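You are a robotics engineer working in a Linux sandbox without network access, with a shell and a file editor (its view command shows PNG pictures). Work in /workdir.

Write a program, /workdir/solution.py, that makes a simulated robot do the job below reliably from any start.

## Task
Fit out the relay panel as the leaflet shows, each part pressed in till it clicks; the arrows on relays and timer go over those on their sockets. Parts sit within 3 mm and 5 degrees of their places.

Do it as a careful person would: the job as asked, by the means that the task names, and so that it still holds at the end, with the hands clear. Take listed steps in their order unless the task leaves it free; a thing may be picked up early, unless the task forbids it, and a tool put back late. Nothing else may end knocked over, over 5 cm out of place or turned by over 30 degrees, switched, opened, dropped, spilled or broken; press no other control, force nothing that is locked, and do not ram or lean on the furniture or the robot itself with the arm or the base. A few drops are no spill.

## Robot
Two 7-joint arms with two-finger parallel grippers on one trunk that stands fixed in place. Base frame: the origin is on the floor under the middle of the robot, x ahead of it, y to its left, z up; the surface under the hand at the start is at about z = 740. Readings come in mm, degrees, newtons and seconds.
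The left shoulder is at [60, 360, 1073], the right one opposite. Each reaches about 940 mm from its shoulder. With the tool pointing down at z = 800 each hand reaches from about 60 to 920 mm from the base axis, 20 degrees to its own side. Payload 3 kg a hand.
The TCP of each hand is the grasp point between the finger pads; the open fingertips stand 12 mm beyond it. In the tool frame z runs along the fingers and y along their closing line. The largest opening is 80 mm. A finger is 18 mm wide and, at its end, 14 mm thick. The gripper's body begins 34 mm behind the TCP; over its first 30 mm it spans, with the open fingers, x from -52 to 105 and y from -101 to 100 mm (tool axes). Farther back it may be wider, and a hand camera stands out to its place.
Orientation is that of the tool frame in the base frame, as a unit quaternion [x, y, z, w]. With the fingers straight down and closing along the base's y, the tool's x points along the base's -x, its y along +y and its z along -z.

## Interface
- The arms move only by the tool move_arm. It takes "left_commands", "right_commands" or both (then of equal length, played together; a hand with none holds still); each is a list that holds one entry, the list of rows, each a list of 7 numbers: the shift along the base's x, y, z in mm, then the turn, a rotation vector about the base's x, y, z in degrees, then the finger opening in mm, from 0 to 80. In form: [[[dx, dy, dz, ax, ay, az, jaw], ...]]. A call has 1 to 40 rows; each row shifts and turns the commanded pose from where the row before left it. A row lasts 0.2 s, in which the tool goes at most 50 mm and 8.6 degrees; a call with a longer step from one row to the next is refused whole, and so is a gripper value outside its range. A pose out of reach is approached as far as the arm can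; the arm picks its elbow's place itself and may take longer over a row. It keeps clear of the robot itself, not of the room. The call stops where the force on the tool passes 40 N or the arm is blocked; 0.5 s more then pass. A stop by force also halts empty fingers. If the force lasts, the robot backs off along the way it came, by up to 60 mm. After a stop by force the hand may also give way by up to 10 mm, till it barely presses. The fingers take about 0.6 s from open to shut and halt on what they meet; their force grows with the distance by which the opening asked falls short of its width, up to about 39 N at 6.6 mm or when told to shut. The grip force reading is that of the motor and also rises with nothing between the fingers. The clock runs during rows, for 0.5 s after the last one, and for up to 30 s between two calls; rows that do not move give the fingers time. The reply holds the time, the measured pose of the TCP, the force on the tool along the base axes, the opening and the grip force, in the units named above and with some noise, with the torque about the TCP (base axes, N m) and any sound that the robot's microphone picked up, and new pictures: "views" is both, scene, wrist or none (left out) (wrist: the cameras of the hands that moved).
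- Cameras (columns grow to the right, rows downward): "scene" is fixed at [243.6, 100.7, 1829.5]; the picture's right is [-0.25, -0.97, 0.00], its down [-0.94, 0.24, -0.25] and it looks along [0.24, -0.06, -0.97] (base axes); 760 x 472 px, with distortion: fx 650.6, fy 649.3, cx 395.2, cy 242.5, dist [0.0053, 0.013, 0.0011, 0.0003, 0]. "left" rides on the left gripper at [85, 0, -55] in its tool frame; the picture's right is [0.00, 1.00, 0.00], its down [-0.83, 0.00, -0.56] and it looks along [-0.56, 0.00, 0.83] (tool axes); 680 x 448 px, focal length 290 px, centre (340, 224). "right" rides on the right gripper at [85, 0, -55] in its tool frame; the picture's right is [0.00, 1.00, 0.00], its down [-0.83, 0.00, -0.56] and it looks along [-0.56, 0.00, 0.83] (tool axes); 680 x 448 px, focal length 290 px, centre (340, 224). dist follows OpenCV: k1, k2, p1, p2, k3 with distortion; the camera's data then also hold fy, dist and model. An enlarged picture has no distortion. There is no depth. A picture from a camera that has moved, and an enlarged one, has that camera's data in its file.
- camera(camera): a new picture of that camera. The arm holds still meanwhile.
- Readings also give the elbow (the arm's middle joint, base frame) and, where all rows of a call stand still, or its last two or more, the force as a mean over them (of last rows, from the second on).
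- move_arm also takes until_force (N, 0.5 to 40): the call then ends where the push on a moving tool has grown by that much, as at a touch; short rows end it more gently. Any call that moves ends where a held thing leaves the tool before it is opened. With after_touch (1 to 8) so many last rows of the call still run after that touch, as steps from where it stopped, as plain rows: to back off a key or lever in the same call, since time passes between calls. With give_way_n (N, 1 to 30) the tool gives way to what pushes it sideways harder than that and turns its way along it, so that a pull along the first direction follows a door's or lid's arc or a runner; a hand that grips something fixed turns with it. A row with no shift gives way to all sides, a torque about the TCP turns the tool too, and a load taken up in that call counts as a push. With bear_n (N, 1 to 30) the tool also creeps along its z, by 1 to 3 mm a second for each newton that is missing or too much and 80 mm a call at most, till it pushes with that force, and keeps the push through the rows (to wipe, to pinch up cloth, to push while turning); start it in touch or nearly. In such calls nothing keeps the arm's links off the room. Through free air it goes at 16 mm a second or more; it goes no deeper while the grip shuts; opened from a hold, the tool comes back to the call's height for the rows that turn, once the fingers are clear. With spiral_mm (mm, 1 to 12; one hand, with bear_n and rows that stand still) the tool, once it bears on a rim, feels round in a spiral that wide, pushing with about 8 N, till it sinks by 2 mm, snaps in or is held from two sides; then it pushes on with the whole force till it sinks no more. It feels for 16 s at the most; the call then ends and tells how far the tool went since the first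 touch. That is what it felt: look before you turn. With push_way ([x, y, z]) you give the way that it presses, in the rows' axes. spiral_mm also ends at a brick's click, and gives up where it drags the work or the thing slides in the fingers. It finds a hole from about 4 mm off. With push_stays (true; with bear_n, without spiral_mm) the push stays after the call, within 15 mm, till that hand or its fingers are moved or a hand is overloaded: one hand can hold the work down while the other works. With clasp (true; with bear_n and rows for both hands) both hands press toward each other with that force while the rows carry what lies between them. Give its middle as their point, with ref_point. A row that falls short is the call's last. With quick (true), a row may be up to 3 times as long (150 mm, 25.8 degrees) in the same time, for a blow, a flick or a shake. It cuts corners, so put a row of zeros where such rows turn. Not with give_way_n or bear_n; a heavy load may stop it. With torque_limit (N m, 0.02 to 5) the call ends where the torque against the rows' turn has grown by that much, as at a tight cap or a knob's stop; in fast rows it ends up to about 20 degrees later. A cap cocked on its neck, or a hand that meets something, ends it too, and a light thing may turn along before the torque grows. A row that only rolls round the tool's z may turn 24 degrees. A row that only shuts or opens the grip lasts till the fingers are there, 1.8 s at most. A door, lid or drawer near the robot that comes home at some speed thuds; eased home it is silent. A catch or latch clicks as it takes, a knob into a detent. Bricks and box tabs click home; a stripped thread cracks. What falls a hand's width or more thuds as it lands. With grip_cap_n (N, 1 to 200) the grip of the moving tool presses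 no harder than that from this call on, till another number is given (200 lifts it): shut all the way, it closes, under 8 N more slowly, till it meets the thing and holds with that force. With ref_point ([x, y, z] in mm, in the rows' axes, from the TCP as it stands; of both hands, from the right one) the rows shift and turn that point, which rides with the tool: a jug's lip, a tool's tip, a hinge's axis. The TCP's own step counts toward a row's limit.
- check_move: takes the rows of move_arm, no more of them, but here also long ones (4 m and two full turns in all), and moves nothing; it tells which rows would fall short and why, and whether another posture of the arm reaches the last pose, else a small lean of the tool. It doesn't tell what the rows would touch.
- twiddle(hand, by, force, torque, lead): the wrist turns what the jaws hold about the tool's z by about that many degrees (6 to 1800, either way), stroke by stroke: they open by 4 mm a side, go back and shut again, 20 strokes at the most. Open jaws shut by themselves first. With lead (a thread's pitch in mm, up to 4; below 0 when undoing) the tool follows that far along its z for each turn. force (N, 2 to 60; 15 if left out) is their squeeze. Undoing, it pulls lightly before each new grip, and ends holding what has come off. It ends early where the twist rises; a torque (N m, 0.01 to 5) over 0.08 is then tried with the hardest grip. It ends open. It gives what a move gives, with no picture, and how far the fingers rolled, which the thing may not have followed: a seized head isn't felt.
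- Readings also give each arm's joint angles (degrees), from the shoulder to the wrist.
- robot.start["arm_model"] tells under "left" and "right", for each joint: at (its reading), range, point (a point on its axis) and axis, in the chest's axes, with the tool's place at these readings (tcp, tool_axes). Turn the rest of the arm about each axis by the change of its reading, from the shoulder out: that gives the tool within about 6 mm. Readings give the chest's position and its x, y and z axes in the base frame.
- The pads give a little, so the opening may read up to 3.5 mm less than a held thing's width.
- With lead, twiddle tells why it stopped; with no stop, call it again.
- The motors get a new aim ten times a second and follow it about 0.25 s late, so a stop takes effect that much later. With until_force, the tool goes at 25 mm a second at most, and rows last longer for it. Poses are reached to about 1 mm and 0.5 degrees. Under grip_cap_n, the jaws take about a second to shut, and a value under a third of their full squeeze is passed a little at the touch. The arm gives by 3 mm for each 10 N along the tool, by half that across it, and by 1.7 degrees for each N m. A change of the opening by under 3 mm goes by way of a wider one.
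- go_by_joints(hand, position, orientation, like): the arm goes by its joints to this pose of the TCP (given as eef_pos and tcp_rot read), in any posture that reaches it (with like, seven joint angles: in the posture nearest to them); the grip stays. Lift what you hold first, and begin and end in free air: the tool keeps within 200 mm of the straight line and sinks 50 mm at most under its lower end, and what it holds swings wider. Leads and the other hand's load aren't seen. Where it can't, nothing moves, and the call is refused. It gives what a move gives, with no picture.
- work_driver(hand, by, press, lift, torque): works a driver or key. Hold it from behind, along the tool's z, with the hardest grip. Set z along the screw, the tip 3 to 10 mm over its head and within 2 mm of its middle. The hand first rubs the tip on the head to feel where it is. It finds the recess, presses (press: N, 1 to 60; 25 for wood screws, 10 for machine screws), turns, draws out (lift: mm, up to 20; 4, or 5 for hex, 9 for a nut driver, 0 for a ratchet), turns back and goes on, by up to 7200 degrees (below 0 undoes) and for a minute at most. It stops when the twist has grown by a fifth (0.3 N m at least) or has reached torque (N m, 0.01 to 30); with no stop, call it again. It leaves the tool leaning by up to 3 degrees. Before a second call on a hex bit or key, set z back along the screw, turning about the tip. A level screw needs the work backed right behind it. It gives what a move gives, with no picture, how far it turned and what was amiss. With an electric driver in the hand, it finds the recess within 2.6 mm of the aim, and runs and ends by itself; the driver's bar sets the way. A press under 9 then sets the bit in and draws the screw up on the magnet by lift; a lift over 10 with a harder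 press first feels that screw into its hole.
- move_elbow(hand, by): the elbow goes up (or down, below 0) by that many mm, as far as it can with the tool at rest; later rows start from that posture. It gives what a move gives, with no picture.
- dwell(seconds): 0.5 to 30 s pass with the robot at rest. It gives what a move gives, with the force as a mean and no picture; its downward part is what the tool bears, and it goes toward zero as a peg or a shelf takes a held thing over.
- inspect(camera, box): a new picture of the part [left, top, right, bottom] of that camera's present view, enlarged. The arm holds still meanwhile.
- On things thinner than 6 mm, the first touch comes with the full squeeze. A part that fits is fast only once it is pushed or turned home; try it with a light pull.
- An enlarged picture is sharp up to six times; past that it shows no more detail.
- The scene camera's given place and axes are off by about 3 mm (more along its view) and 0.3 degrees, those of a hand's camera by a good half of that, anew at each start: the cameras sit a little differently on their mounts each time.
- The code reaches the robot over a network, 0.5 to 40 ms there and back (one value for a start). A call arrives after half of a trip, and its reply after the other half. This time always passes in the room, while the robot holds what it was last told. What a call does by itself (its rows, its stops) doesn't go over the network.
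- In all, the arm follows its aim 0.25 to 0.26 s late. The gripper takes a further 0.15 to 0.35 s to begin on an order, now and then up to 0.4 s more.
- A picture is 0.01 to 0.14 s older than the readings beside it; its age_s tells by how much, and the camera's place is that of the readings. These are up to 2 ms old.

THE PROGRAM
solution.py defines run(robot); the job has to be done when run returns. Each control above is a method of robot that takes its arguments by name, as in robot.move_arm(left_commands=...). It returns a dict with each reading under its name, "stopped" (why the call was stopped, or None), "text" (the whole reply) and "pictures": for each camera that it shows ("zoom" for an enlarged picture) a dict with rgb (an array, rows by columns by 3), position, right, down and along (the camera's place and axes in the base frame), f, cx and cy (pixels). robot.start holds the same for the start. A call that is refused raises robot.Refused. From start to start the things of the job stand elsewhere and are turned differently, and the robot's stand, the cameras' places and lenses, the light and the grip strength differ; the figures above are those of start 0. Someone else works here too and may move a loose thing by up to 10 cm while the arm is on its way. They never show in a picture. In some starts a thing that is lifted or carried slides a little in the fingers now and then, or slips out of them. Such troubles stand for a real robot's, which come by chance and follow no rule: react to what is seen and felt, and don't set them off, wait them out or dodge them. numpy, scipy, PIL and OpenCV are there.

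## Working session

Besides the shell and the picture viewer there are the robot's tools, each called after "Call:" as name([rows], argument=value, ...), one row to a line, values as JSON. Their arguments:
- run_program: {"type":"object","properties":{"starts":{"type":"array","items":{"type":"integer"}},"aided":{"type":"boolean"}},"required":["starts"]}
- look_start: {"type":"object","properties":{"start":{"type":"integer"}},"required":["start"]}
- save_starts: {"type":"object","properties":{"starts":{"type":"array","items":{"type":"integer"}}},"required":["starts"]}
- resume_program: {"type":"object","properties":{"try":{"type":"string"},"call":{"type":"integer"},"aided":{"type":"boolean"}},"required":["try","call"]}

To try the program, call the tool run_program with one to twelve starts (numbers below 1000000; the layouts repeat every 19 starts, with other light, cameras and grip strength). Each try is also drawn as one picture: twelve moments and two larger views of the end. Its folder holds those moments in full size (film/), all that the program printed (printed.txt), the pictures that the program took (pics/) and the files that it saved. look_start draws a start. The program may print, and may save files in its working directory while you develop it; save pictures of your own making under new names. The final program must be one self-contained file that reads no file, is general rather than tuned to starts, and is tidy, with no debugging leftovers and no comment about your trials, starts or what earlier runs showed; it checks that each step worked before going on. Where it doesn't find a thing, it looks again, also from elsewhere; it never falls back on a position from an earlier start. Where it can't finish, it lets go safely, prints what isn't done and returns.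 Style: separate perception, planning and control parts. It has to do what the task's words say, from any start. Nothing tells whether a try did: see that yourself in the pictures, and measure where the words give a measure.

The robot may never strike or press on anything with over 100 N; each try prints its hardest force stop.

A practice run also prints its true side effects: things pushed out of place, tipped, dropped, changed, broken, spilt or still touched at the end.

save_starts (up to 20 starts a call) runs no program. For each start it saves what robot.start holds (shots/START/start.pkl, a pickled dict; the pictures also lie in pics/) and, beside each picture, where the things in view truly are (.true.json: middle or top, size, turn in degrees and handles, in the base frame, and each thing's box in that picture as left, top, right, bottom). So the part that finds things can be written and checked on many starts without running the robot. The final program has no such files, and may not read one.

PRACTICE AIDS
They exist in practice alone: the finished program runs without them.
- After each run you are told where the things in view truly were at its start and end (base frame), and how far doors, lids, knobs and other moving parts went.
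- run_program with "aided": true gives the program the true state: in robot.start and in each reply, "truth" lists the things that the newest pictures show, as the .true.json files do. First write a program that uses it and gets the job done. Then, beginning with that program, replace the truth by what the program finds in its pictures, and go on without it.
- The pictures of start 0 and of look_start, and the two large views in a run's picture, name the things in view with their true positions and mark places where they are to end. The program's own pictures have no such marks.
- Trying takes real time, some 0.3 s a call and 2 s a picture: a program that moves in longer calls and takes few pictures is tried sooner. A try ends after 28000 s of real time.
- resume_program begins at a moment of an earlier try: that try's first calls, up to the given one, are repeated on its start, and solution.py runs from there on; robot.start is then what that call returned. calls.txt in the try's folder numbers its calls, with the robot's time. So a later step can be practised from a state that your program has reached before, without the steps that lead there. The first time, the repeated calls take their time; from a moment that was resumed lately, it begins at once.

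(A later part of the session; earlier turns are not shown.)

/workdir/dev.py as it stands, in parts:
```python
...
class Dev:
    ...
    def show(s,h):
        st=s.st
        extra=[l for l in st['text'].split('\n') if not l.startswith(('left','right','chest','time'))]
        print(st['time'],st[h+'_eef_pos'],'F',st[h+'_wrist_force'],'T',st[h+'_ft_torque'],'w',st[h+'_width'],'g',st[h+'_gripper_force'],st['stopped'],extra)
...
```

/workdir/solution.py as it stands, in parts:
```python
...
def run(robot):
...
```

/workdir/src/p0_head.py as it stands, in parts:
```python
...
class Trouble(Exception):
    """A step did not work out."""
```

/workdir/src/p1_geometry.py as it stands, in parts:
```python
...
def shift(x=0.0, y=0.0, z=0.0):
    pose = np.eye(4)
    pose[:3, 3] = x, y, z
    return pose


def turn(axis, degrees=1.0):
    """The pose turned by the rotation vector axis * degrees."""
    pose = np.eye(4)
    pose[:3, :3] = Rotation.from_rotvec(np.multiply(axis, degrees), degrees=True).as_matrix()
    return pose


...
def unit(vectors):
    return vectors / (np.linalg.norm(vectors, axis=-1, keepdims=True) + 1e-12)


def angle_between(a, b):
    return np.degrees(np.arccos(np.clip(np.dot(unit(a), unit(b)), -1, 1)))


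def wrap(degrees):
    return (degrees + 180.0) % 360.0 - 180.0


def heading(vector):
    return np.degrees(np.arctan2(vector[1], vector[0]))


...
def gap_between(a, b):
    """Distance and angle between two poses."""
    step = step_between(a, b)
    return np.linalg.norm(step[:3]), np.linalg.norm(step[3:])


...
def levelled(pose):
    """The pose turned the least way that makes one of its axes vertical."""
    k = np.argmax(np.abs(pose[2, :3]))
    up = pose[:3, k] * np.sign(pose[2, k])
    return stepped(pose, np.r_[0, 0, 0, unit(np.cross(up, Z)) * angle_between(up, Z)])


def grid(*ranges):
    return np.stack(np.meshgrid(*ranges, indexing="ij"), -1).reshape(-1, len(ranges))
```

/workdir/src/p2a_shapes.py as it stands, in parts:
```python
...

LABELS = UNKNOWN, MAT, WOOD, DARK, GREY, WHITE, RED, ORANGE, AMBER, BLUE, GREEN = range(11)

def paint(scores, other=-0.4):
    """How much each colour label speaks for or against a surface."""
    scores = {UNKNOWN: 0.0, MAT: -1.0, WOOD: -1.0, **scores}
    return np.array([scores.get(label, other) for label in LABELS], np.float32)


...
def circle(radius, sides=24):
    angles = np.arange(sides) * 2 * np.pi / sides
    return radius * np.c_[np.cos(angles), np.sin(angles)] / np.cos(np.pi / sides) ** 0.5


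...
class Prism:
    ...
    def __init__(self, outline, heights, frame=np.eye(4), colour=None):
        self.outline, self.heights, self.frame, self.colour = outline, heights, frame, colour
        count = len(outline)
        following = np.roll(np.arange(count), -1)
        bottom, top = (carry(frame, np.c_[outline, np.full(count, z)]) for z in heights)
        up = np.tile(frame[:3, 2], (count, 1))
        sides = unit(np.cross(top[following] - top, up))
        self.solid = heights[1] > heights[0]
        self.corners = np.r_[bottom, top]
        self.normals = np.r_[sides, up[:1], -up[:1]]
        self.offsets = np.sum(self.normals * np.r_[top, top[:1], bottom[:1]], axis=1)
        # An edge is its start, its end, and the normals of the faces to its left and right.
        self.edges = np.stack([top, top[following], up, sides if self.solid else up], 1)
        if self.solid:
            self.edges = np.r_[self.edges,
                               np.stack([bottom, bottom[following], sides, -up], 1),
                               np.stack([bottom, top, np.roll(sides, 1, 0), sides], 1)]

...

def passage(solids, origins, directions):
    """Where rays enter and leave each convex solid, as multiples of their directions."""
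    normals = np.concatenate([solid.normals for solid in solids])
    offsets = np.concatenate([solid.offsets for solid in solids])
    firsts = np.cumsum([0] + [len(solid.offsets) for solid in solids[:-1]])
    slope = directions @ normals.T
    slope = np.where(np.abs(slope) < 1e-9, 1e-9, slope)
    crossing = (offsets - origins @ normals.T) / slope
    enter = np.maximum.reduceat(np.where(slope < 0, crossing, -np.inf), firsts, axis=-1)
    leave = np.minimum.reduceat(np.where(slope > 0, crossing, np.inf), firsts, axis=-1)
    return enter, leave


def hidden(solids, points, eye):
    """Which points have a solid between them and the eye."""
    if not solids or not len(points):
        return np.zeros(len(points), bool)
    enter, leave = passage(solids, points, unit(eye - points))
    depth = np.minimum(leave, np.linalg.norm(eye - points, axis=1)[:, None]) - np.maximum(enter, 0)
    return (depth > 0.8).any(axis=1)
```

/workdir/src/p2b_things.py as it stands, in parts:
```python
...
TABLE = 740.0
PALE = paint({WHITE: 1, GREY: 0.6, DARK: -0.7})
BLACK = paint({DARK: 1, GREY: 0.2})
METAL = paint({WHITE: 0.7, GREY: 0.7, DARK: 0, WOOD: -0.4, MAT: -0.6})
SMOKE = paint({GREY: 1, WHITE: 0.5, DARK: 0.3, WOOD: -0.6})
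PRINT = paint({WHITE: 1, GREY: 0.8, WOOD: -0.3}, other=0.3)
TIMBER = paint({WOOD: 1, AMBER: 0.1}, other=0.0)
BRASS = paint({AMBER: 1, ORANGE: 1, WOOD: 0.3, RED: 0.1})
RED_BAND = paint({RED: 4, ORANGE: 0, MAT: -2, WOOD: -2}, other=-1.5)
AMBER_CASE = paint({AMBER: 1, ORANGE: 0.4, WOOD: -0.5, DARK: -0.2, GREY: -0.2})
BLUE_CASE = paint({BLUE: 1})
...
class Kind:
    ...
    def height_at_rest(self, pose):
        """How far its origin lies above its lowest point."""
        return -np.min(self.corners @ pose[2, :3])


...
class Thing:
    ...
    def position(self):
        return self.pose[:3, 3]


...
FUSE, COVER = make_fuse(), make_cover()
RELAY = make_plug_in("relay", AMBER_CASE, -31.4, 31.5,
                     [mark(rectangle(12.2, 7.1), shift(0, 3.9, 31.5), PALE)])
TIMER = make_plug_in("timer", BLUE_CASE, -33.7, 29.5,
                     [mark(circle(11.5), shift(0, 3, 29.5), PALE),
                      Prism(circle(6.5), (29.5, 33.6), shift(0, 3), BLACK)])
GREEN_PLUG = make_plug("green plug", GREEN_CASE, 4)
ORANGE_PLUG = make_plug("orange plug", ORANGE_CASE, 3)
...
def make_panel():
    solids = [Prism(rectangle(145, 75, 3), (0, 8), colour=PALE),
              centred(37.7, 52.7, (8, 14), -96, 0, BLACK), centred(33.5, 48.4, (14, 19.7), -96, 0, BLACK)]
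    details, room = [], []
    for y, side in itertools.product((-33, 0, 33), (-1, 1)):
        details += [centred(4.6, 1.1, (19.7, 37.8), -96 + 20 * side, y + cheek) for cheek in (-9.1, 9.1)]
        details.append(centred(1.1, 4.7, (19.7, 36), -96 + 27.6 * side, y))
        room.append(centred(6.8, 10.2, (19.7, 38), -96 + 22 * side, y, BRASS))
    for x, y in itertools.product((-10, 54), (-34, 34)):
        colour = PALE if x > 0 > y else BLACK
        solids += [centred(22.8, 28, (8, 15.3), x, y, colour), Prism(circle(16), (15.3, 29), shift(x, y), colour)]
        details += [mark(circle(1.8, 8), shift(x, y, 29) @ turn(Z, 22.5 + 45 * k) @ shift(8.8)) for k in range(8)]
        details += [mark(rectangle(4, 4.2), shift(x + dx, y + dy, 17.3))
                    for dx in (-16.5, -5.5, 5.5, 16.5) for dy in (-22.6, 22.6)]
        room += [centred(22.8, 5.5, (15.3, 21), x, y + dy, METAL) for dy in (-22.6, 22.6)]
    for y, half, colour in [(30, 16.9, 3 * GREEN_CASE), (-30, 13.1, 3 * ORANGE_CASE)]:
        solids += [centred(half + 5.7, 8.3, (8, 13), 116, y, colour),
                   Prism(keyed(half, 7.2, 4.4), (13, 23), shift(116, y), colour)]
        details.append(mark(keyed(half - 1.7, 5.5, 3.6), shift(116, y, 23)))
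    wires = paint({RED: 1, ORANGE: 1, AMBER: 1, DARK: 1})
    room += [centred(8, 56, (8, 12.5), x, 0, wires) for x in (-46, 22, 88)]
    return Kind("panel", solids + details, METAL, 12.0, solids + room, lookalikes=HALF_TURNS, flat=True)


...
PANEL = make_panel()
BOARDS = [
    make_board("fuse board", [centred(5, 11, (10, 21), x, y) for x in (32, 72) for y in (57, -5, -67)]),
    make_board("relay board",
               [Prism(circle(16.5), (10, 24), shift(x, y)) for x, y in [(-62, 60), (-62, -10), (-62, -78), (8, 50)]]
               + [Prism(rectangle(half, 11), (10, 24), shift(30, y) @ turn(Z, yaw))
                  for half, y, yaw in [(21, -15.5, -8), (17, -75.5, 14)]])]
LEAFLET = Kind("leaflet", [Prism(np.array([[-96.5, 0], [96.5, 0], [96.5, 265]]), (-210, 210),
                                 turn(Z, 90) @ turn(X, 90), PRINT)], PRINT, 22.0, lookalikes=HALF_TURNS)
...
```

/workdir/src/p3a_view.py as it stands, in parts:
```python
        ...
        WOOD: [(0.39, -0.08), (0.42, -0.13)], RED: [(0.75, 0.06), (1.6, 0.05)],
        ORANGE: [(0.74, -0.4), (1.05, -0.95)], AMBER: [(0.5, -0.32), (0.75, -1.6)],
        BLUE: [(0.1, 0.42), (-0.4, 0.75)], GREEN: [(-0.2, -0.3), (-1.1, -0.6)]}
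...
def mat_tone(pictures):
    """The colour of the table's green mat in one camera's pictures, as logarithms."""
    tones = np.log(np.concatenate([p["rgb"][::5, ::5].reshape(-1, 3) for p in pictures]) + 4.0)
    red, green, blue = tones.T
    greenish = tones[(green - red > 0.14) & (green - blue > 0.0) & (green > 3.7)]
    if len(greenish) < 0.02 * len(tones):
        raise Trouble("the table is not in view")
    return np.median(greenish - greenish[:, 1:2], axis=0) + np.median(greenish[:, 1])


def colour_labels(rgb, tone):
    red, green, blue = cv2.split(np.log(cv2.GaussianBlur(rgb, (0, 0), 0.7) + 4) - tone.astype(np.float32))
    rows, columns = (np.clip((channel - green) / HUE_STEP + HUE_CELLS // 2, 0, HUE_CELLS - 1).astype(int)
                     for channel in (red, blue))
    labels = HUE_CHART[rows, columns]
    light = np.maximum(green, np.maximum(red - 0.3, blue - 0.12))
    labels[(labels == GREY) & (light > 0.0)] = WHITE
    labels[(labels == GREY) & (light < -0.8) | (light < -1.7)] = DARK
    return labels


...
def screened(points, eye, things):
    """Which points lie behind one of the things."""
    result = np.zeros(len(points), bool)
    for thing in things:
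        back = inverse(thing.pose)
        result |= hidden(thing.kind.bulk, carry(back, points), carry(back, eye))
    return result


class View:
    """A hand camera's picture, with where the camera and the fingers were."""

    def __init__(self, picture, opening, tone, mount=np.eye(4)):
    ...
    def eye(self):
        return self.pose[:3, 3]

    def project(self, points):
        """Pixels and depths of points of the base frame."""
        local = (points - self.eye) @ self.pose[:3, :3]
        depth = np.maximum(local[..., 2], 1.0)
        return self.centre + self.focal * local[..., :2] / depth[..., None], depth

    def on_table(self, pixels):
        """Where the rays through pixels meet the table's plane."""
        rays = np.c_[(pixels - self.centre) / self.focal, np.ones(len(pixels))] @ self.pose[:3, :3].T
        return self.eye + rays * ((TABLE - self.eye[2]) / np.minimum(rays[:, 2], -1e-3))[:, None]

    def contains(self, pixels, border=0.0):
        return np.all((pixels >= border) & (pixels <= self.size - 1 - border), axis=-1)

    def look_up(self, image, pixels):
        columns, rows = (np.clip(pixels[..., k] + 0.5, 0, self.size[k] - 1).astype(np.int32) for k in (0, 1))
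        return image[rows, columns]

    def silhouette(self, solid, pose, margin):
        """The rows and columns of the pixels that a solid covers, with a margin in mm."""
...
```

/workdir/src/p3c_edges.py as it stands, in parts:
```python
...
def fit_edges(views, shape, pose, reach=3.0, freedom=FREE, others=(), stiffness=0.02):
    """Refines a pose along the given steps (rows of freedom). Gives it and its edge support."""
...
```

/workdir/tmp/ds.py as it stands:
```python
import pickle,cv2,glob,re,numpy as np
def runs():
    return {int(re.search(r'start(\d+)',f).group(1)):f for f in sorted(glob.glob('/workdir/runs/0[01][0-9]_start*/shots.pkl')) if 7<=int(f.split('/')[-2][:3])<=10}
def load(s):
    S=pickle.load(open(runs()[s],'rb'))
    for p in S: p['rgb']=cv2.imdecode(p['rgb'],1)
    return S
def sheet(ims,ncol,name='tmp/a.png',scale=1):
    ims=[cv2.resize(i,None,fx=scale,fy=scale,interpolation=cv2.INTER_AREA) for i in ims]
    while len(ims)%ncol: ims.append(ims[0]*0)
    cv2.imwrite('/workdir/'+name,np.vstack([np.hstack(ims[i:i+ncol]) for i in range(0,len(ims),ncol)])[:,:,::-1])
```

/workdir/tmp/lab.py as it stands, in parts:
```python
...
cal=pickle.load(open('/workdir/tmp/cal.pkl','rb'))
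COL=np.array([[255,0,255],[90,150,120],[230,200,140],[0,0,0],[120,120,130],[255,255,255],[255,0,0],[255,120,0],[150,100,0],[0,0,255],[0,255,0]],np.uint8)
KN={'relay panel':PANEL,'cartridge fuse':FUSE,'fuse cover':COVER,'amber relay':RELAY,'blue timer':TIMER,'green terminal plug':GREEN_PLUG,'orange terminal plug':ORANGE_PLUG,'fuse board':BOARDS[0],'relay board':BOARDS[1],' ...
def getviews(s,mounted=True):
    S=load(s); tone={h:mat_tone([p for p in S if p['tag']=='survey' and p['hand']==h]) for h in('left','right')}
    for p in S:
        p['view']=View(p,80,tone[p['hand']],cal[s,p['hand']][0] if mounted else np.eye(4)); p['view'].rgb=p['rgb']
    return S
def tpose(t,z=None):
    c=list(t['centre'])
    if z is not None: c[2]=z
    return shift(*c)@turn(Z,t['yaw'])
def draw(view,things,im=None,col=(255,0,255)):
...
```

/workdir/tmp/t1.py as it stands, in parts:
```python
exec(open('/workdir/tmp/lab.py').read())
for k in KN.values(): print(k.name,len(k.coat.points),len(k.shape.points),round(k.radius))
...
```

View /workdir/tmp/a.png

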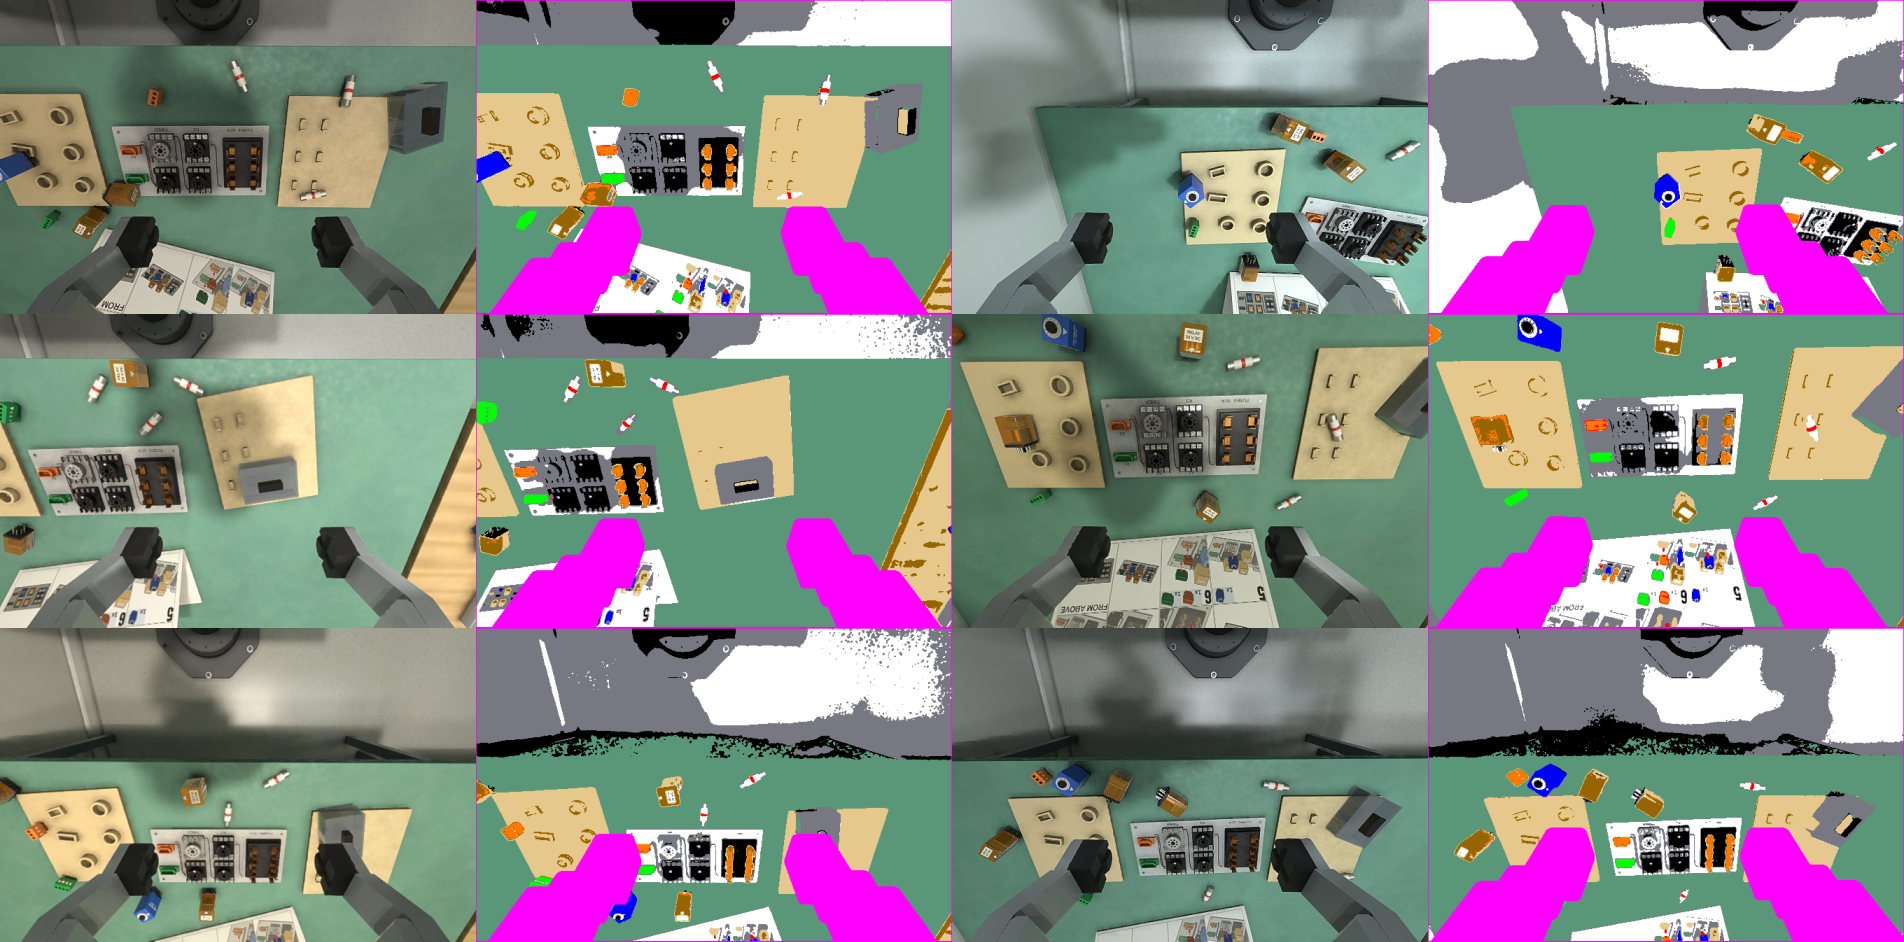

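```bash
cd /workdir; python3 - <<'E'
import re
def sub(f,a,b):
    s=open(f).read(); assert a in s,(f,a); open(f,'w').write(s.replace(a,b))
sub('src/p2a_shapes.py','UNKNOWN, MAT, WOOD, DARK, GREY, WHITE, RED, ORANGE, AMBER, BLUE, GREEN = range(11)','UNKNOWN, MAT, WOOD, BROWN, DARK, GREY, WHITE, RED, ORANGE, AMBER, BLUE, GREEN = range(12)')
f='src/p2b_things.py'
sub(f,'BLACK = paint({DARK: 1, GREY: 0.2})','BLACK = paint({DARK: 1, GREY: 0.2, BROWN: 0.2})')
sub(f,'DARK: 0, WOOD: -0.4, MAT: -0.6','DARK: 0, BROWN: 0, WOOD: -0.4, MAT: -0.6')
sub(f,'DARK: 0.3, WOOD: -0.6','DARK: 0.3, BROWN: 0.1, WOOD: -0.6')
sub(f,'paint({WOOD: 1, AMBER: 0.1}','paint({WOOD: 1, BROWN: 0.2, AMBER: 0.1}')
sub(f,'ORANGE: 1, WOOD: 0.3, RED: 0.1','ORANGE: 1, BROWN: 0.5, WOOD: 0.3, RED: 0.1')
sub(f,'ORANGE: 0.4, WOOD: -0.5, DARK: -0.2','ORANGE: 0.4, BROWN: 0.5, WOOD: -0.7, DARK: -0.2')
sub(f,'RED: 1, ORANGE: 1, AMBER: 1, DARK: 1','RED: 1, ORANGE: 1, AMBER: 1, BROWN: 1, DARK: 1')
sub('src/p3a_view.py','''    labels[(labels == GREY) & (light < -0.8) | (light < -1.7)] = DARK
''','''    labels[(labels == WOOD) & (light < -0.25)] = BROWN
    dull = (labels == GREY) | (labels == BROWN) | (labels == MAT)
    labels[dull & (light < np.where(labels == GREY, -0.8, -1.1)) | (light < -1.7)] = DARK
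''')
sub('tmp/lab.py','[230,200,140],','[230,200,140],[90,60,30],')
E
cat > src/p3b_search.py <<'E'
# ======================================================================================
# Perception: rough poses from colours
# ======================================================================================

class Plan:
    """A grid over the table's plane."""

    LOW, HIGH = np.array([150.0, -810.0]), np.array([1200.0, 810.0])

    def __init__(self, cell):
        self.cell = cell
        self.shape = tuple(np.ceil((self.HIGH - self.LOW) / cell).astype(int))

    def index(self, points):
        return tuple(np.clip((points[..., k] - self.LOW[k]) / self.cell + 0.5, 0, self.shape[k] - 1).astype(np.int32)
                     for k in (0, 1))

    def place(self, index):
        return self.LOW + self.cell * np.asarray(index)

    def filled(self, outline):
        canvas = np.zeros(self.shape, np.uint8)
        return cv2.fillConvexPoly(canvas, np.stack(self.index(outline)[::-1], 1), 1)

    def spread(self, view, image, height):
        """An image of a view as it falls on the level plane at this height."""
        corner = np.r_[self.LOW, height] - view.eye
        to_camera = view.pose[:3, :3].T @ np.c_[self.cell * Y, self.cell * X, corner]
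        lens = np.array([[view.focal, 0, view.centre[0]], [0, view.focal, view.centre[1]], [0, 0, 1]])
        return cv2.warpPerspective(image, lens @ to_camera, self.shape[::-1], flags=cv2.WARP_INVERSE_MAP)


SURVEY_PLAN = Plan(3.0)


def table_outline(views):
    """The convex outline of the green mat."""
    green, other = (sum(SURVEY_PLAN.spread(view, test(view.labels).astype(np.float32), TABLE) for view in views)
                    for test in (lambda labels: labels == MAT, lambda labels: labels > MAT))
    mat = cv2.morphologyEx((green > 0.5 * other + 0.5).astype(np.uint8), cv2.MORPH_OPEN, np.ones((5, 5)))
    count, patches, stats, _ = cv2.connectedComponentsWithStats(mat)
    if count < 2:
        raise Trouble("the table is not in view")
    areas = stats[1:, cv2.CC_STAT_AREA]
    cells = np.argwhere(np.isin(patches, 1 + np.flatnonzero(areas > 0.1 * areas.max())))
    return SURVEY_PLAN.place(cv2.convexHull(cells.astype(np.int32))[:, 0])


class Evidence:
    """What some views say of one kind of thing, once the known things are explained away."""

    def __init__(self, kind, views, known, table):
        self.kind, self.views, self.known = kind, views, list(known)
        self.table = SURVEY_PLAN.filled(table)
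        self.labels = [view.labels.copy() for view in views]
        for view, labels in zip(views, self.labels):
            pixels = grid(*(np.arange(2, size, 4) for size in view.size[::-1]))[:, ::-1]
            beyond = 1 - self.table[SURVEY_PLAN.index(view.on_table(pixels))].reshape(-1, (view.size[0] + 1) // 4)
            beyond = cv2.dilate(cv2.resize(beyond, tuple(view.size)), np.ones((5, 5)))
            labels[(beyond > 0) & (labels >= WOOD) & (labels <= WHITE)] = UNKNOWN
        for thing in known:
            self.explain(thing)

    def explain(self, thing):
        for solid in thing.kind.bulk:
            if not thing.kind.flat:
                covered = np.array(LABELS) > WOOD
                covered[[RED, BLUE, GREEN]] = thing.kind.liked[[RED, BLUE, GREEN]]
            else:
                covered = ((TIMBER if solid.colour is None else solid.colour) > 0) & self.kind.liked
            if covered.any():
                for view, labels in zip(self.views, self.labels):
                    where = view.silhouette(solid, thing.pose, 2.0)
                    labels[where] = np.where(covered[labels[where]], UNKNOWN, labels[where])

    def seeds(self):
        """The places where the kind's colour gathers, the strongest first."""
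        heights = np.array([8.0, 20.0, 32.0, 46.0, 62.0] if self.kind.holds else [12.0])
        blur = 3.0 if self.kind is FUSE else min(0.3 * self.kind.radius, 50.0)
        key = np.maximum(self.kind.key / self.kind.key.max(), -0.3 * (self.kind is not FUSE))
        images = [np.dstack([key[labels], labels != UNKNOWN]).astype(np.float32) for labels in self.labels]
        layers = []
        for height in heights:
            total = sum(SURVEY_PLAN.spread(view, image, TABLE + height) for view, image in zip(self.views, images))
            layers.append(cv2.GaussianBlur(total[..., 0] / (total[..., 1] + 1), (0, 0), blur / SURVEY_PLAN.cell))
        strength = np.max(layers, axis=0) * cv2.dilate(self.table, np.ones((7, 7)))
        while strength.max() > 0.04:
            row, column = np.unravel_index(np.argmax(strength), strength.shape)
            yield np.r_[SURVEY_PLAN.place([row, column]), TABLE + heights[np.argmax([v[row, column] for v in layers])]]
            cv2.circle(strength, (int(column), int(row)), int((12 + 2 * blur) / SURVEY_PLAN.cell), 0, -1)

    def weigh(self, poses):
        """For each pose, the area that agrees with it less the area that does not, and the area seen."""
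        coat, poses = self.kind.coat, np.asarray(poses)
        rotations, origins = poses[:, :3, :3], poses[:, :3, 3]
        patch, lever = np.arange(len(coat.points)), np.sum(coat.normals * coat.points, axis=1)
        agreed, seen = np.zeros(len(poses)), np.zeros(len(poses))
        for view, labels in zip(self.views, self.labels):
            middle, distance = view.project(origins.mean(axis=0))
            if not view.contains(middle, -view.focal * self.kind.radius / distance):
                continue
            eyes = np.einsum("nji,nj->ni", rotations, view.eye - origins).astype(np.float32)
            axes = (view.pose[:3, :3].T @ rotations).astype(np.float32)
            x, y, depth = np.moveaxis(axes @ coat.points.T - axes @ eyes[:, :, None], 1, 0)
            depth = np.maximum(depth, 20)
            found = view.look_up(labels, np.stack([x, y], -1) * (view.focal / depth)[..., None] + view.centre)
            area = np.maximum(eyes @ coat.normals.T - lever, 0) * (found != UNKNOWN) / (x * x + y * y + depth * depth) ** 1.5
            area *= np.sum((origins.mean(axis=0) - view.eye) ** 2)
            agreed += np.sum(area * coat.colours[patch, found], axis=1)
            seen += area @ coat.colours.max(axis=1)
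        return agreed, seen

    def agreement(self, pose):
        """From -1 to 1: how well the colours bear a pose out; near 0 where little of it shows."""
        agreed, seen = self.weigh([pose])
        return agreed[0] / (seen[0] + 0.1 * self.kind.radius ** 2)

    def climb(self, poses, spread, rounds=9, tries=10):
        """Improves each pose by random steps that shrink. Gives the poses, the best first."""
        chance, poses = np.random.default_rng(0), np.array(poses)
        for size in np.geomspace(1.0, 0.15, rounds):
            steps = size * spread * chance.normal(size=(len(poses), tries, 6)) * (chance.random((len(poses), tries, 6)) < 0.6)
            steps[:, 0] = 0
            trials = np.repeat(poses[:, None], tries, axis=1)
            turns = Rotation.from_rotvec(steps[..., 3:].reshape(-1, 3), degrees=True).as_matrix()
            trials[..., :3, :3] = turns.reshape(-1, tries, 3, 3) @ trials[..., :3, :3]
            trials[..., :3, 3] += steps[..., :3]
            merits = self.weigh(trials.reshape(-1, 4, 4))[0].reshape(-1, tries)
            order = np.argsort(-merits.max(axis=1))[:max(4, int(0.7 * len(poses)))]
            poses = trials[order, merits[order].argmax(axis=1)]
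        return poses

    def search(self, seed):
        """The pose near a seed that the colours favour, however the thing lies."""
        kind = self.kind
        stride, heights = 0.2 * kind.radius, [TABLE]
        if kind.holds:
            heights = [TABLE, TABLE + 10, max(TABLE + 22, seed[2] - 10)]
        starts = np.array([shift(*seed[:2], floor + kind.height_at_rest(rest)) @ turn(Z, yaw) @ rest
                           for rest in kind.rests for floor in heights for yaw in range(0, 360, 15)])
        starts = starts[np.argsort(-self.weigh(starts)[0])[:48]]
        poses = self.climb(starts, np.array([stride, stride, 3.0 * bool(kind.holds), 0, 0, 12]))
        if kind.holds:
            return self.climb(poses, np.array([2, 2, 2, 7, 7, 5]))[0]
        return self.climb(poses, np.array([0.2 * stride, 0.2 * stride, 0, 0, 0, 3]))[0]
E
cat > src/p3d_find.py <<'E'
# ======================================================================================
# Perception: finding things
# ======================================================================================

@dataclass
class Sighting:
    thing: Thing
    colours: float  # agreement of the colours
    edges: float  # support by the edges

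    @property
    def merit(self):
        return self.colours + self.edges


def tidied(kind, pose):
    """The pose with a slight lean taken out, and a round fuse rolled so that its z is up."""
    if kind is FUSE and abs(pose[2, 0]) < 0.95:
        pose = pose @ turn(X, heading([pose[2, 2], -pose[2, 1]]))
    return levelled(pose) if gap_between(pose, levelled(pose))[1] < 2.5 else pose


def refine(evidence, pose, reach=3.0, freedom=None):
    """Fits the edges of the evidence's kind near a pose."""
    kind = evidence.kind
    if freedom is None:
        freedom = FREE if kind.holds else ON_TABLE
    views = [view for view in evidence.views
             if view.contains(view.project(pose[:3, 3])[0], 0 if kind.holds else -150)]
    screens = [thing for thing in evidence.known if not thing.kind.flat or thing.kind is PANEL and kind.holds]
    pose, support = fit_edges(views, kind.shape, pose, reach, freedom, screens)
    return Sighting(Thing(kind, tidied(kind, pose)), evidence.agreement(pose), support)


def examine(evidence, seed, reach=3.0):
    """The best fit near a seed, among the ways that a thing of that outline may lie."""
    rough = evidence.search(seed)
    variants = [rough @ lookalike for lookalike in evidence.kind.lookalikes]
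    if evidence.kind.holds:
        variants = [evidence.climb([variant], np.array([1.5, 1.5, 1.5, 3, 3, 3]), 5, 12)[0] for variant in variants]
    colours = [evidence.agreement(variant) for variant in variants]
    return max((refine(evidence, variant, reach) for variant, value in zip(variants, colours)
                if value >= max(colours) - 0.25), key=lambda sighting: sighting.merit)


def find(kind, count, views, known, table):
    """Up to count further things of a kind that the views show."""
    evidence, found = Evidence(kind, views, known, table), []
    for seed in itertools.islice(evidence.seeds(), count + 3):
        sighting = examine(evidence, seed, 3.0 if kind.holds else 6.0)
        if sighting.colours > 0.3 and sighting.edges > 0.35:
            found.append(sighting)
            if len(found) == count:
                break
            evidence.explain(sighting.thing)
    return found
E
cat > tmp/t2.py <<'E'
exec(open('/workdir/tmp/lab.py').read())
def err(th,S):
    ts=[t for t in S[0]['things'] if KN[t['name']] is th.kind]
    t=min(ts,key=lambda t:np.linalg.norm(np.array(t['centre'][:2])-th.position[:2]))
    d=th.position-t['centre']; 
    if not th.kind.holds: d[2]=0
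    tilt=angle_between(th.pose[:3,2],Z); dy=wrap(heading(th.pose[:3,0])-t['yaw'])
    if len(th.kind.symmetries)>1: dy=wrap(2*dy)/2
    dt=0 if th.kind is FUSE else tilt-t['tilt']
    if t['tilt']>60 and th.kind is not FUSE: dy=wrap(4*dy)/4*0
    return np.linalg.norm(d),dy,dt
if __name__=='__main__':
  for s in (map(int,sys.argv[1:]) if len(sys.argv)>1 else runs()):
    S=getviews(s); V=[p['view'] for p in S if p['tag']=='survey']; del S[1:]; t0=time.time()
    table=table_outline(V); known=[]; out=[]
    for kind,n in[(LEAFLET,1),(PANEL,1),(BOARDS[0],1),(BOARDS[1],1),(COVER,1),(TIMER,1),(RELAY,3),(GREEN_PLUG,1),(ORANGE_PLUG,1),(FUSE,3)]:
        f=find(kind,n,V,known,table); known+=[x.thing for x in f]
        if len(f)<n: out.append(f'MISSING {kind.name}')
        for x in f:
            e=err(x.thing,S)
            if e[0]>3 or abs(e[1])>4 or abs(e[2])>5 or x.colours<.45 or x.edges<.5: out.append(f'{kind.name}[{e[0]:.0f},{e[1]:.0f},{e[2]:.0f};{x.colours:.2f},{x.edges:.2f}]')
    print(s,round(time.time()-t0),np.round([*table.min(0),*table.max(0)]),*out,flush=True)
E
python3 tmp/t2.py 0 3 14
```

```text
0 18 [ 285. -630. 1086.  711.] leaflet[5,0,0;0.77,0.63] MISSING relay
3 18 [ 381. -738. 1188.  612.] leaflet[7,0,0;0.76,0.68] MISSING relay orange plug[3,-1,0;0.40,0.73] fuse[2,5,0;0.57,0.74]
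14 19 [ 474. -780. 1188.  564.] leaflet[6,1,0;0.81,0.74] relay[884,10,95;0.85,0.37] fuse[2,5,0;0.64,0.72]
```

```bash
cd /workdir; cat > tmp/t3.py <<'E'
exec(open('/workdir/tmp/t2.py').read().split("if __name__")[0])
import cProfile,pstats
s=int(sys.argv[1]); S=getviews(s); V=[p['view'] for p in S if p['tag']=='survey']
table=table_outline(V); known=[]
def go():
  for kind,n in[(LEAFLET,1),(PANEL,1),(BOARDS[0],1),(BOARDS[1],1),(COVER,1),(TIMER,1)]: known.extend(x.thing for x in find(kind,n,V,known,table))
cProfile.run('go()','/tmp/p'); pstats.Stats('/tmp/p').sort_stats('tottime').print_stats(6)
ev=Evidence(RELAY,V,known,table)
for seed in itertools.islice(ev.seeds(),6):
    x=examine(ev,seed); print(seed,np.round(x.thing.position),round(x.colours,2),round(x.edges,2)); known.append(x.thing)
m=(SURVEY_PLAN.filled(table)*60)[...,None]+sum(SURVEY_PLAN.spread(v,COL[v.labels].astype(np.float32),740) for v in V)/8*.75
sheet([draw(V[k],known) for k in(5,6)]+[COL[ev.labels[6]],cv2.resize(m.astype(np.uint8),(680,448))],2)
E
python3 tmp/t3.py 3 | grep -v '^$' | cut -c1-130
```

```text
Mon Dec 21 17:15:36 2026    /tmp/p
         509168 function calls (509147 primitive calls) in 7.993 seconds
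   Ordered by: internal time
   List reduced from 273 to 6 due to restriction <6>
   ncalls  tottime  percall  cumtime  percall filename:lineno(function)
      184    1.753    0.010    2.816    0.015 /workdir/src/p3b_search.py:92(weigh)
     1256    1.245    0.001    1.975    0.002 /workdir/src/p2a_shapes.py:140(passage)
     2512    0.690    0.000    0.690    0.000 {method 'reduceat' of 'numpy.ufunc' objects}
    29965    0.504    0.000    0.504    0.000 {method 'reduce' of 'numpy.ufunc' objects}
     1189    0.351    0.000    0.610    0.001 /workdir/src/p3a_view.py:107(look_up)
      388    0.232    0.001    0.527    0.001 /workdir/src/p3c_edges.py:26(search)
[753. 606. 802.] [749. 600. 804.] 0.88 0.24
[ 717. -111.  772.] [ 716. -111.  772.] 0.73 0.81
[819. 621. 760.] [831. 636. 749.] 0.86 0.26
[783. 621. 786.] [755. 606. 800.] 0.9 0.24
[963. 612. 802.] [958. 597. 813.] 0.84 0.21
[855. 621. 748.] [820. 627. 756.] 0.86 0.27
```

View /workdir/tmp/a.png

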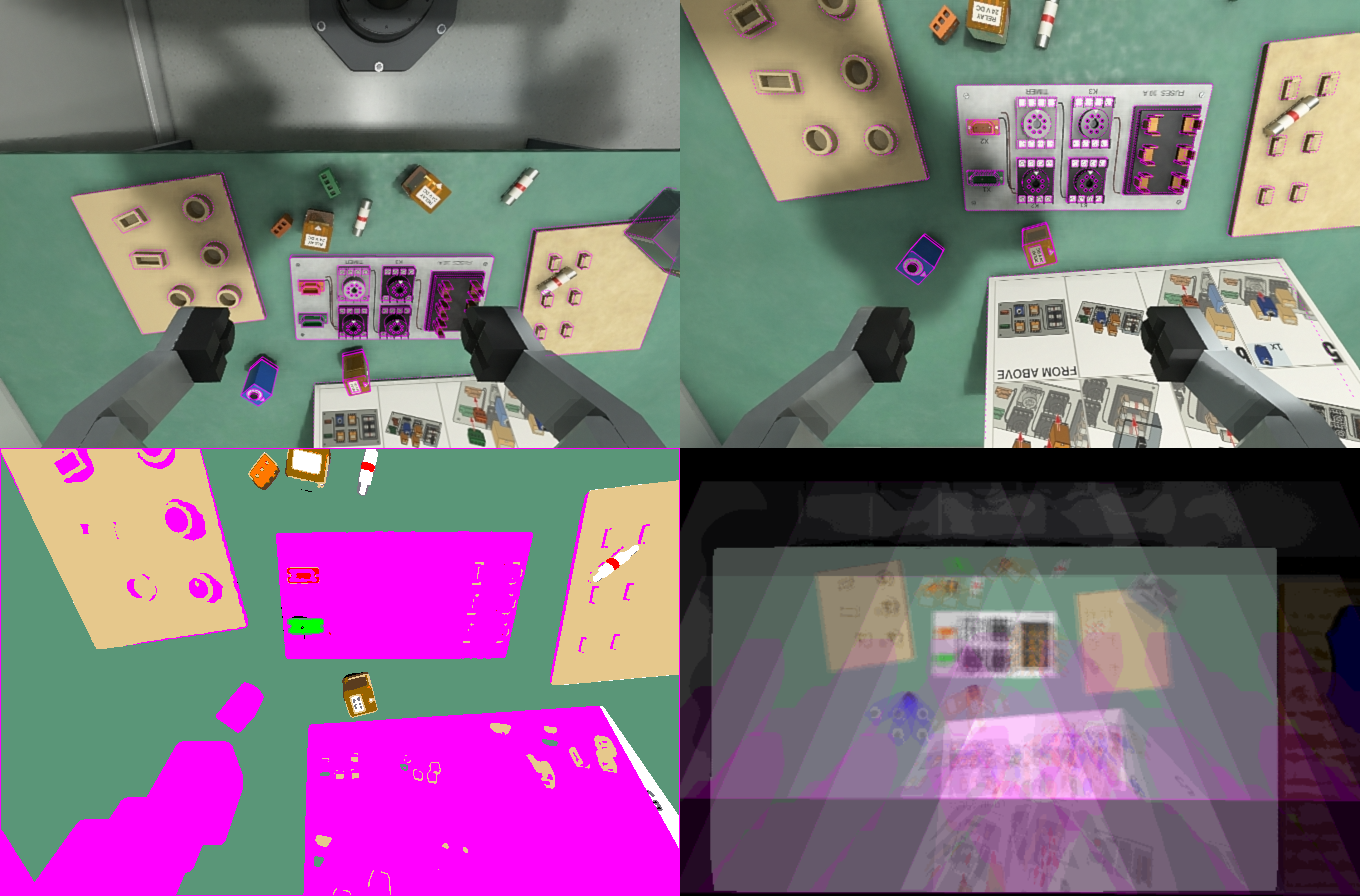

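```bash
cd /workdir; cat > tmp/sub.py <<'E'
def sub(f,a,b,n=1):
    f='/workdir/src/'+f if '/' not in f else f
    s=open(f).read(); assert a in s,(f,a); assert n==0 or s.count(a)==n,(f,a,s.count(a)); open(f,'w').write(s.replace(a,b))
E
python3 - <<'E'
exec(open('tmp/sub.py').read())
sub('p3b_search.py','labels[(beyond > 0) & (labels >= WOOD) & (labels <= WHITE)] = UNKNOWN','labels[beyond > 0] = UNKNOWN')
sub('p3b_search.py','* cv2.dilate(self.table, np.ones((7, 7)))','* self.table')
sub('p3a_view.py','ORANGE: [(0.74, -0.4), (1.05, -0.95)]','ORANGE: [(0.76, -0.25), (1.05, -0.95)]')
sub('p2a_shapes.py','''    normals = np.concatenate([solid.normals for solid in solids])
    offsets = np.concatenate([solid.offsets for solid in solids])
    firsts = np.cumsum([0] + [len(solid.offsets) for solid in solids[:-1]])
    slope = directions @ normals.T
    slope = np.where(np.abs(slope) < 1e-9, 1e-9, slope)
    crossing = (offsets - origins @ normals.T) / slope
    enter = np.maximum.reduceat(np.where(slope < 0, crossing, -np.inf), firsts, axis=-1)
    leave = np.minimum.reduceat(np.where(slope > 0, crossing, np.inf), firsts, axis=-1)
    return enter, leave
''','''    slope = solid.normals @ directions.T + 1e-9
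    crossing = (solid.offsets[:, None] - solid.normals @ origins.T) / slope
    return (np.where(slope < 0, crossing, -np.inf).max(axis=0),
            np.where(slope > 0, crossing, np.inf).min(axis=0))
''')
sub('p2a_shapes.py','def passage(solids, origins, directions):\n    """Where rays enter and leave each convex solid','def passage(solid, origins, directions):\n    """Where rays enter and leave a convex solid')
sub('p2a_shapes.py','''    if not solids or not len(points):
        return np.zeros(len(points), bool)
    enter, leave = passage(solids, points, unit(eye - points))
    depth = np.minimum(leave, np.linalg.norm(eye - points, axis=1)[:, None]) - np.maximum(enter, 0)
    return (depth > 0.8).any(axis=1)
''','''    result = np.zeros(len(points), bool)
    rays, distances = unit(points - eye), np.linalg.norm(points - eye, axis=1)
    for solid in solids:
        toward = solid.middle - eye
        near = np.flatnonzero(toward @ toward - (rays @ toward) ** 2 < solid.radius ** 2)
        if len(near):
            enter, leave = passage(solid, eye[None], rays[near])
            result[near] |= np.minimum(leave, distances[near]) - np.maximum(enter, 0) > 0.8
    return result
''')
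sub('p2a_shapes.py','''        self.normals = np.r_[sides''','''        self.middle = self.corners.mean(axis=0)
        self.radius = np.linalg.norm(self.corners - self.middle, axis=1).max()
        self.normals = np.r_[sides''')
E
export OMP_NUM_THREADS=1 OPENBLAS_NUM_THREADS=1; (python3 tmp/t2.py 0 3 14 20 21 23 24 25 26 27 > tmp/o1 & python3 tmp/t2.py 9 10 11 12 13 15 16 17 18 > tmp/o2; wait); cat tmp/o1 tmp/o2
```

```text
0 15 [ 285. -630. 1086.  711.] leaflet[5,0,0;0.77,0.64] relay[4,0,-1;0.72,0.55]
3 14 [ 381. -738. 1188.  612.] leaflet[7,0,0;0.76,0.68] orange plug[10,0,180;0.57,0.70] fuse[2,4,0;0.61,0.76]
14 15 [ 474. -780. 1188.  564.] leaflet[6,1,0;0.81,0.74] MISSING relay orange plug[11,1,174;0.80,0.70]
20 12 [ 333. -780. 1137.  561.] leaflet[4,-0,0;0.77,0.63] relay[2,0,0;0.44,0.87] fuse[3,1,0;0.67,0.78]
21 16 [ 390. -582. 1197.  765.] leaflet[3,-180,0;0.80,0.66] fuse board[582,-178,0;0.89,0.62] relay board[583,178,0;0.67,0.55] green plug[4,1,174;0.69,0.72] orange plug[4,-1,175;0.69,0.64]
23 17 [ 426. -732. 1191.  609.] leaflet[7,0,0;0.75,0.71] fuse board[561,0,0;0.90,0.65] relay board[560,-180,0;0.77,0.51]
24 16 [ 285. -630. 1083.  711.] leaflet[5,0,0;0.78,0.62] MISSING relay fuse[3,-0,0;0.80,0.75]
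25 14 [ 285. -630. 1086.  708.] green plug[8,-1,180;0.61,0.67]
26 15 [ 378. -681. 1188.  663.] leaflet[4,180,0;0.79,0.69] fuse board[598,3,0;0.85,0.68] relay board[599,-3,0;0.78,0.51] green plug[7,0,180;0.83,0.74] orange plug[8,-3,175;0.70,0.69]
27 13 [ 378. -630. 1185.  711.] leaflet[6,-180,0;0.72,0.66] MISSING relay orange plug[1,-1,0;0.41,0.83]
9 15 [ 378. -627. 1182.  714.] leaflet[4,0,0;0.76,0.70] MISSING relay relay[2,-0,0;0.33,0.87] orange plug[7,1,180;0.75,0.77] fuse[3,-1,0;0.44,0.70]
10 20 [ 426. -678. 1197.  663.] leaflet[10,-0,0;0.79,0.70] MISSING relay green plug[7,179,170;0.62,0.63] orange plug[10,-180,173;0.79,0.72]
11 13 [ 426. -777. 1197.  564.] leaflet[5,1,0;0.79,0.70] fuse[2,-8,0;0.53,0.73] fuse[2,0,0;0.44,0.78]
12 15 [ 285. -582. 1086.  762.] leaflet[5,-180,0;0.71,0.59] fuse board[578,-11,0;0.89,0.59] relay board[578,-169,0;0.68,0.57] relay[2,-0,0;0.41,0.93] green plug[8,179,177;0.54,0.66] orange plug[7,-0,175;0.74,0.71]
13 14 [ 381. -678. 1185.  660.] leaflet[6,0,0;0.74,0.72] green plug[3,0,-0;0.88,0.80]
15 13 [ 285. -681. 1083.  663.]
16 15 [ 336. -783. 1137.  561.] leaflet[4,-1,0;0.77,0.60] MISSING relay
17 15 [ 333. -678. 1137.  657.] leaflet[5,0,0;0.76,0.63] relay[5,-175,10;0.66,0.68]
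18 20 [ 429. -783. 1197.  564.] leaflet[9,0,0;0.80,0.77] MISSING relay green plug[3,2,0;0.83,0.74] orange plug[3,0,0;0.80,0.86]
```

```bash
cd /workdir; cat > tmp/t3.py <<'E'
exec(open('/workdir/tmp/t2.py').read().split("if __name__")[0])
ims=[]
for s in (14,24,27,10,16,18):
    S=getviews(s); V=[p['view'] for p in S if p['tag']=='survey']; del S[1:]
    table=table_outline(V); known=[Thing(KN[t['name']],tpose(t,None if KN[t['name']].holds else 740)) for t in S[0]['things'] if KN[t['name']] in(LEAFLET,PANEL,*BOARDS)]
    ev=Evidence(RELAY,V,known,table); good=[]
    for seed in itertools.islice(ev.seeds(),5):
        x=examine(ev,seed); e=err(x.thing,S); print(s,seed,np.round(x.thing.position),round(x.colours,2),round(x.edges,2),np.round(e))
        if x.colours>.3 and x.edges>.35: ev.explain(x.thing); good.append(x.thing.position)
    for t in S[0]['things']:
        if t['name']=='amber relay' and min(np.linalg.norm(g-t['centre']) for g in good)>8:
            print('  miss',t['centre'],t['tilt'])
            vs=sorted([(v.project(np.array(t['centre']))[1],k) for k,v in enumerate(V) if v.contains(v.project(np.array(t['centre']))[0],20)])[:3]
            for _,k in vs:
                u=V[k].project(np.array(t['centre']))[0]
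                ims+=[cv2.resize(cv2.getRectSubPix(i,(90,90),tuple(u)),(225,225),interpolation=0) for i in(V[k].rgb,COL[V[k].labels])]
sheet(ims,6)
E
python3 tmp/t3.py
```

```text
14 [ 795. -282.  772.] [ 796. -281.  772.] 0.65 0.81 [ 1. -2.  0.]
14 [ 510. -285.  772.] [ 511. -286.  773.] 0.7 0.86 [ 2. -1.  0.]
14 [ 762. -276.  802.] [ 781. -281.  842.] -0.89 0.45 [72. 57.  9.]
14 [ 828. -285.  748.] [ 797. -282.  773.] -0.82 0.58 [  4. 179.  81.]
14 [ 525. -315.  748.] [ 512. -288.  763.] -0.71 0.61 [8. 2. 4.]
  miss [635.0, -382.0, 781.0] 0
24 [ 627. -147.  772.] [ 632. -145.  772.] 0.67 0.86 [2. 1. 0.]
24 [330. -66. 772.] [338. -78. 758.] 0.63 0.82 [ 2. -0. -0.]
24 [336. -99. 748.] [338. -78. 758.] -0.52 0.82 [ 2. -0. -0.]
24 [ 651. -171.  748.] [ 708. -167.  782.] -0.56 0.52 [ 80. -64. 100.]
24 [ 546. -330.  760.] [ 554. -328.  774.] -0.47 0.4 [ 195. -109.   11.]
  miss [382.0, -235.0, 781.0] 0
27 [489.  -6. 772.] [490.  -8. 771.] 0.62 0.81 [1. 0. 0.]
27 [462. -60. 760.] [461. -62. 771.] 0.57 0.79 [1. 1. 0.]
27 [459. -27. 802.] [447. -39. 840.] -0.89 0.45 [ 74. -62. 173.]
27 [492. -39. 760.] [490.  -8. 771.] -0.69 0.74 [  0. -90.   0.]
27 [447. -90. 802.] [461. -61. 772.] -0.73 0.57 [  2. 100.   6.]
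  miss [590.0, -327.0, 781.0] 0
10 [ 774. -219.  772.] [ 780. -219.  771.] 0.7 0.77 [ 2. -0.  0.]
10 [ 642. -393.  772.] [ 642. -387.  782.] 0.67 0.85 [ 1. -0.  0.]
10 [ 804. -234.  748.] [ 784. -225.  761.] -0.81 0.45 [12. 35. 11.]
10 [ 741. -216.  802.] [ 772. -218.  803.] -0.9 0.48 [33. -3. 40.]
10 [ 666. -417.  748.] [ 649. -395.  759.] -0.76 0.47 [24. 58. 19.]
  miss [526.0, -348.0, 781.0] 0
16 [ 363. -447.  760.] [ 366. -438.  773.] 0.66 0.89 [ 2. -1.  0.]
16 [ 354. -294.  760.] [ 361. -293.  772.] 0.47 0.91 [1. 0. 0.]
16 [ 360. -414.  802.] [ 316. -424.  810.] 0.0 0.31 [  65. -156.   90.]
16 [ 366. -480.  748.] [ 367. -444.  765.] -0.56 0.68 [  8. -91.  16.]
16 [ 552. -471.  760.] [ 557. -483.  742.] -0.41 0.22 [195. 168. 118.]
  miss [533.0, -293.0, 781.0] 0
18 [768. -81. 772.] [768. -80. 773.] 0.73 0.8 [ 3. -1.  0.]
18 [ 492. -111.  760.] [ 490. -111.  773.] 0.63 0.89 [2. 0. 0.]
18 [801. -87. 748.] [845. -88. 804.] -0.69 0.54 [ 85. -52.  14.]
18 [738. -66. 802.] [767. -80. 807.] -0.87 0.52 [ 36. 178. 180.]
18 [ 741. -102.  802.] [766. -84. 774.] -0.87 0.49 [ 5. 87. 85.]
  miss [623.0, -408.0, 777.0] 90
```

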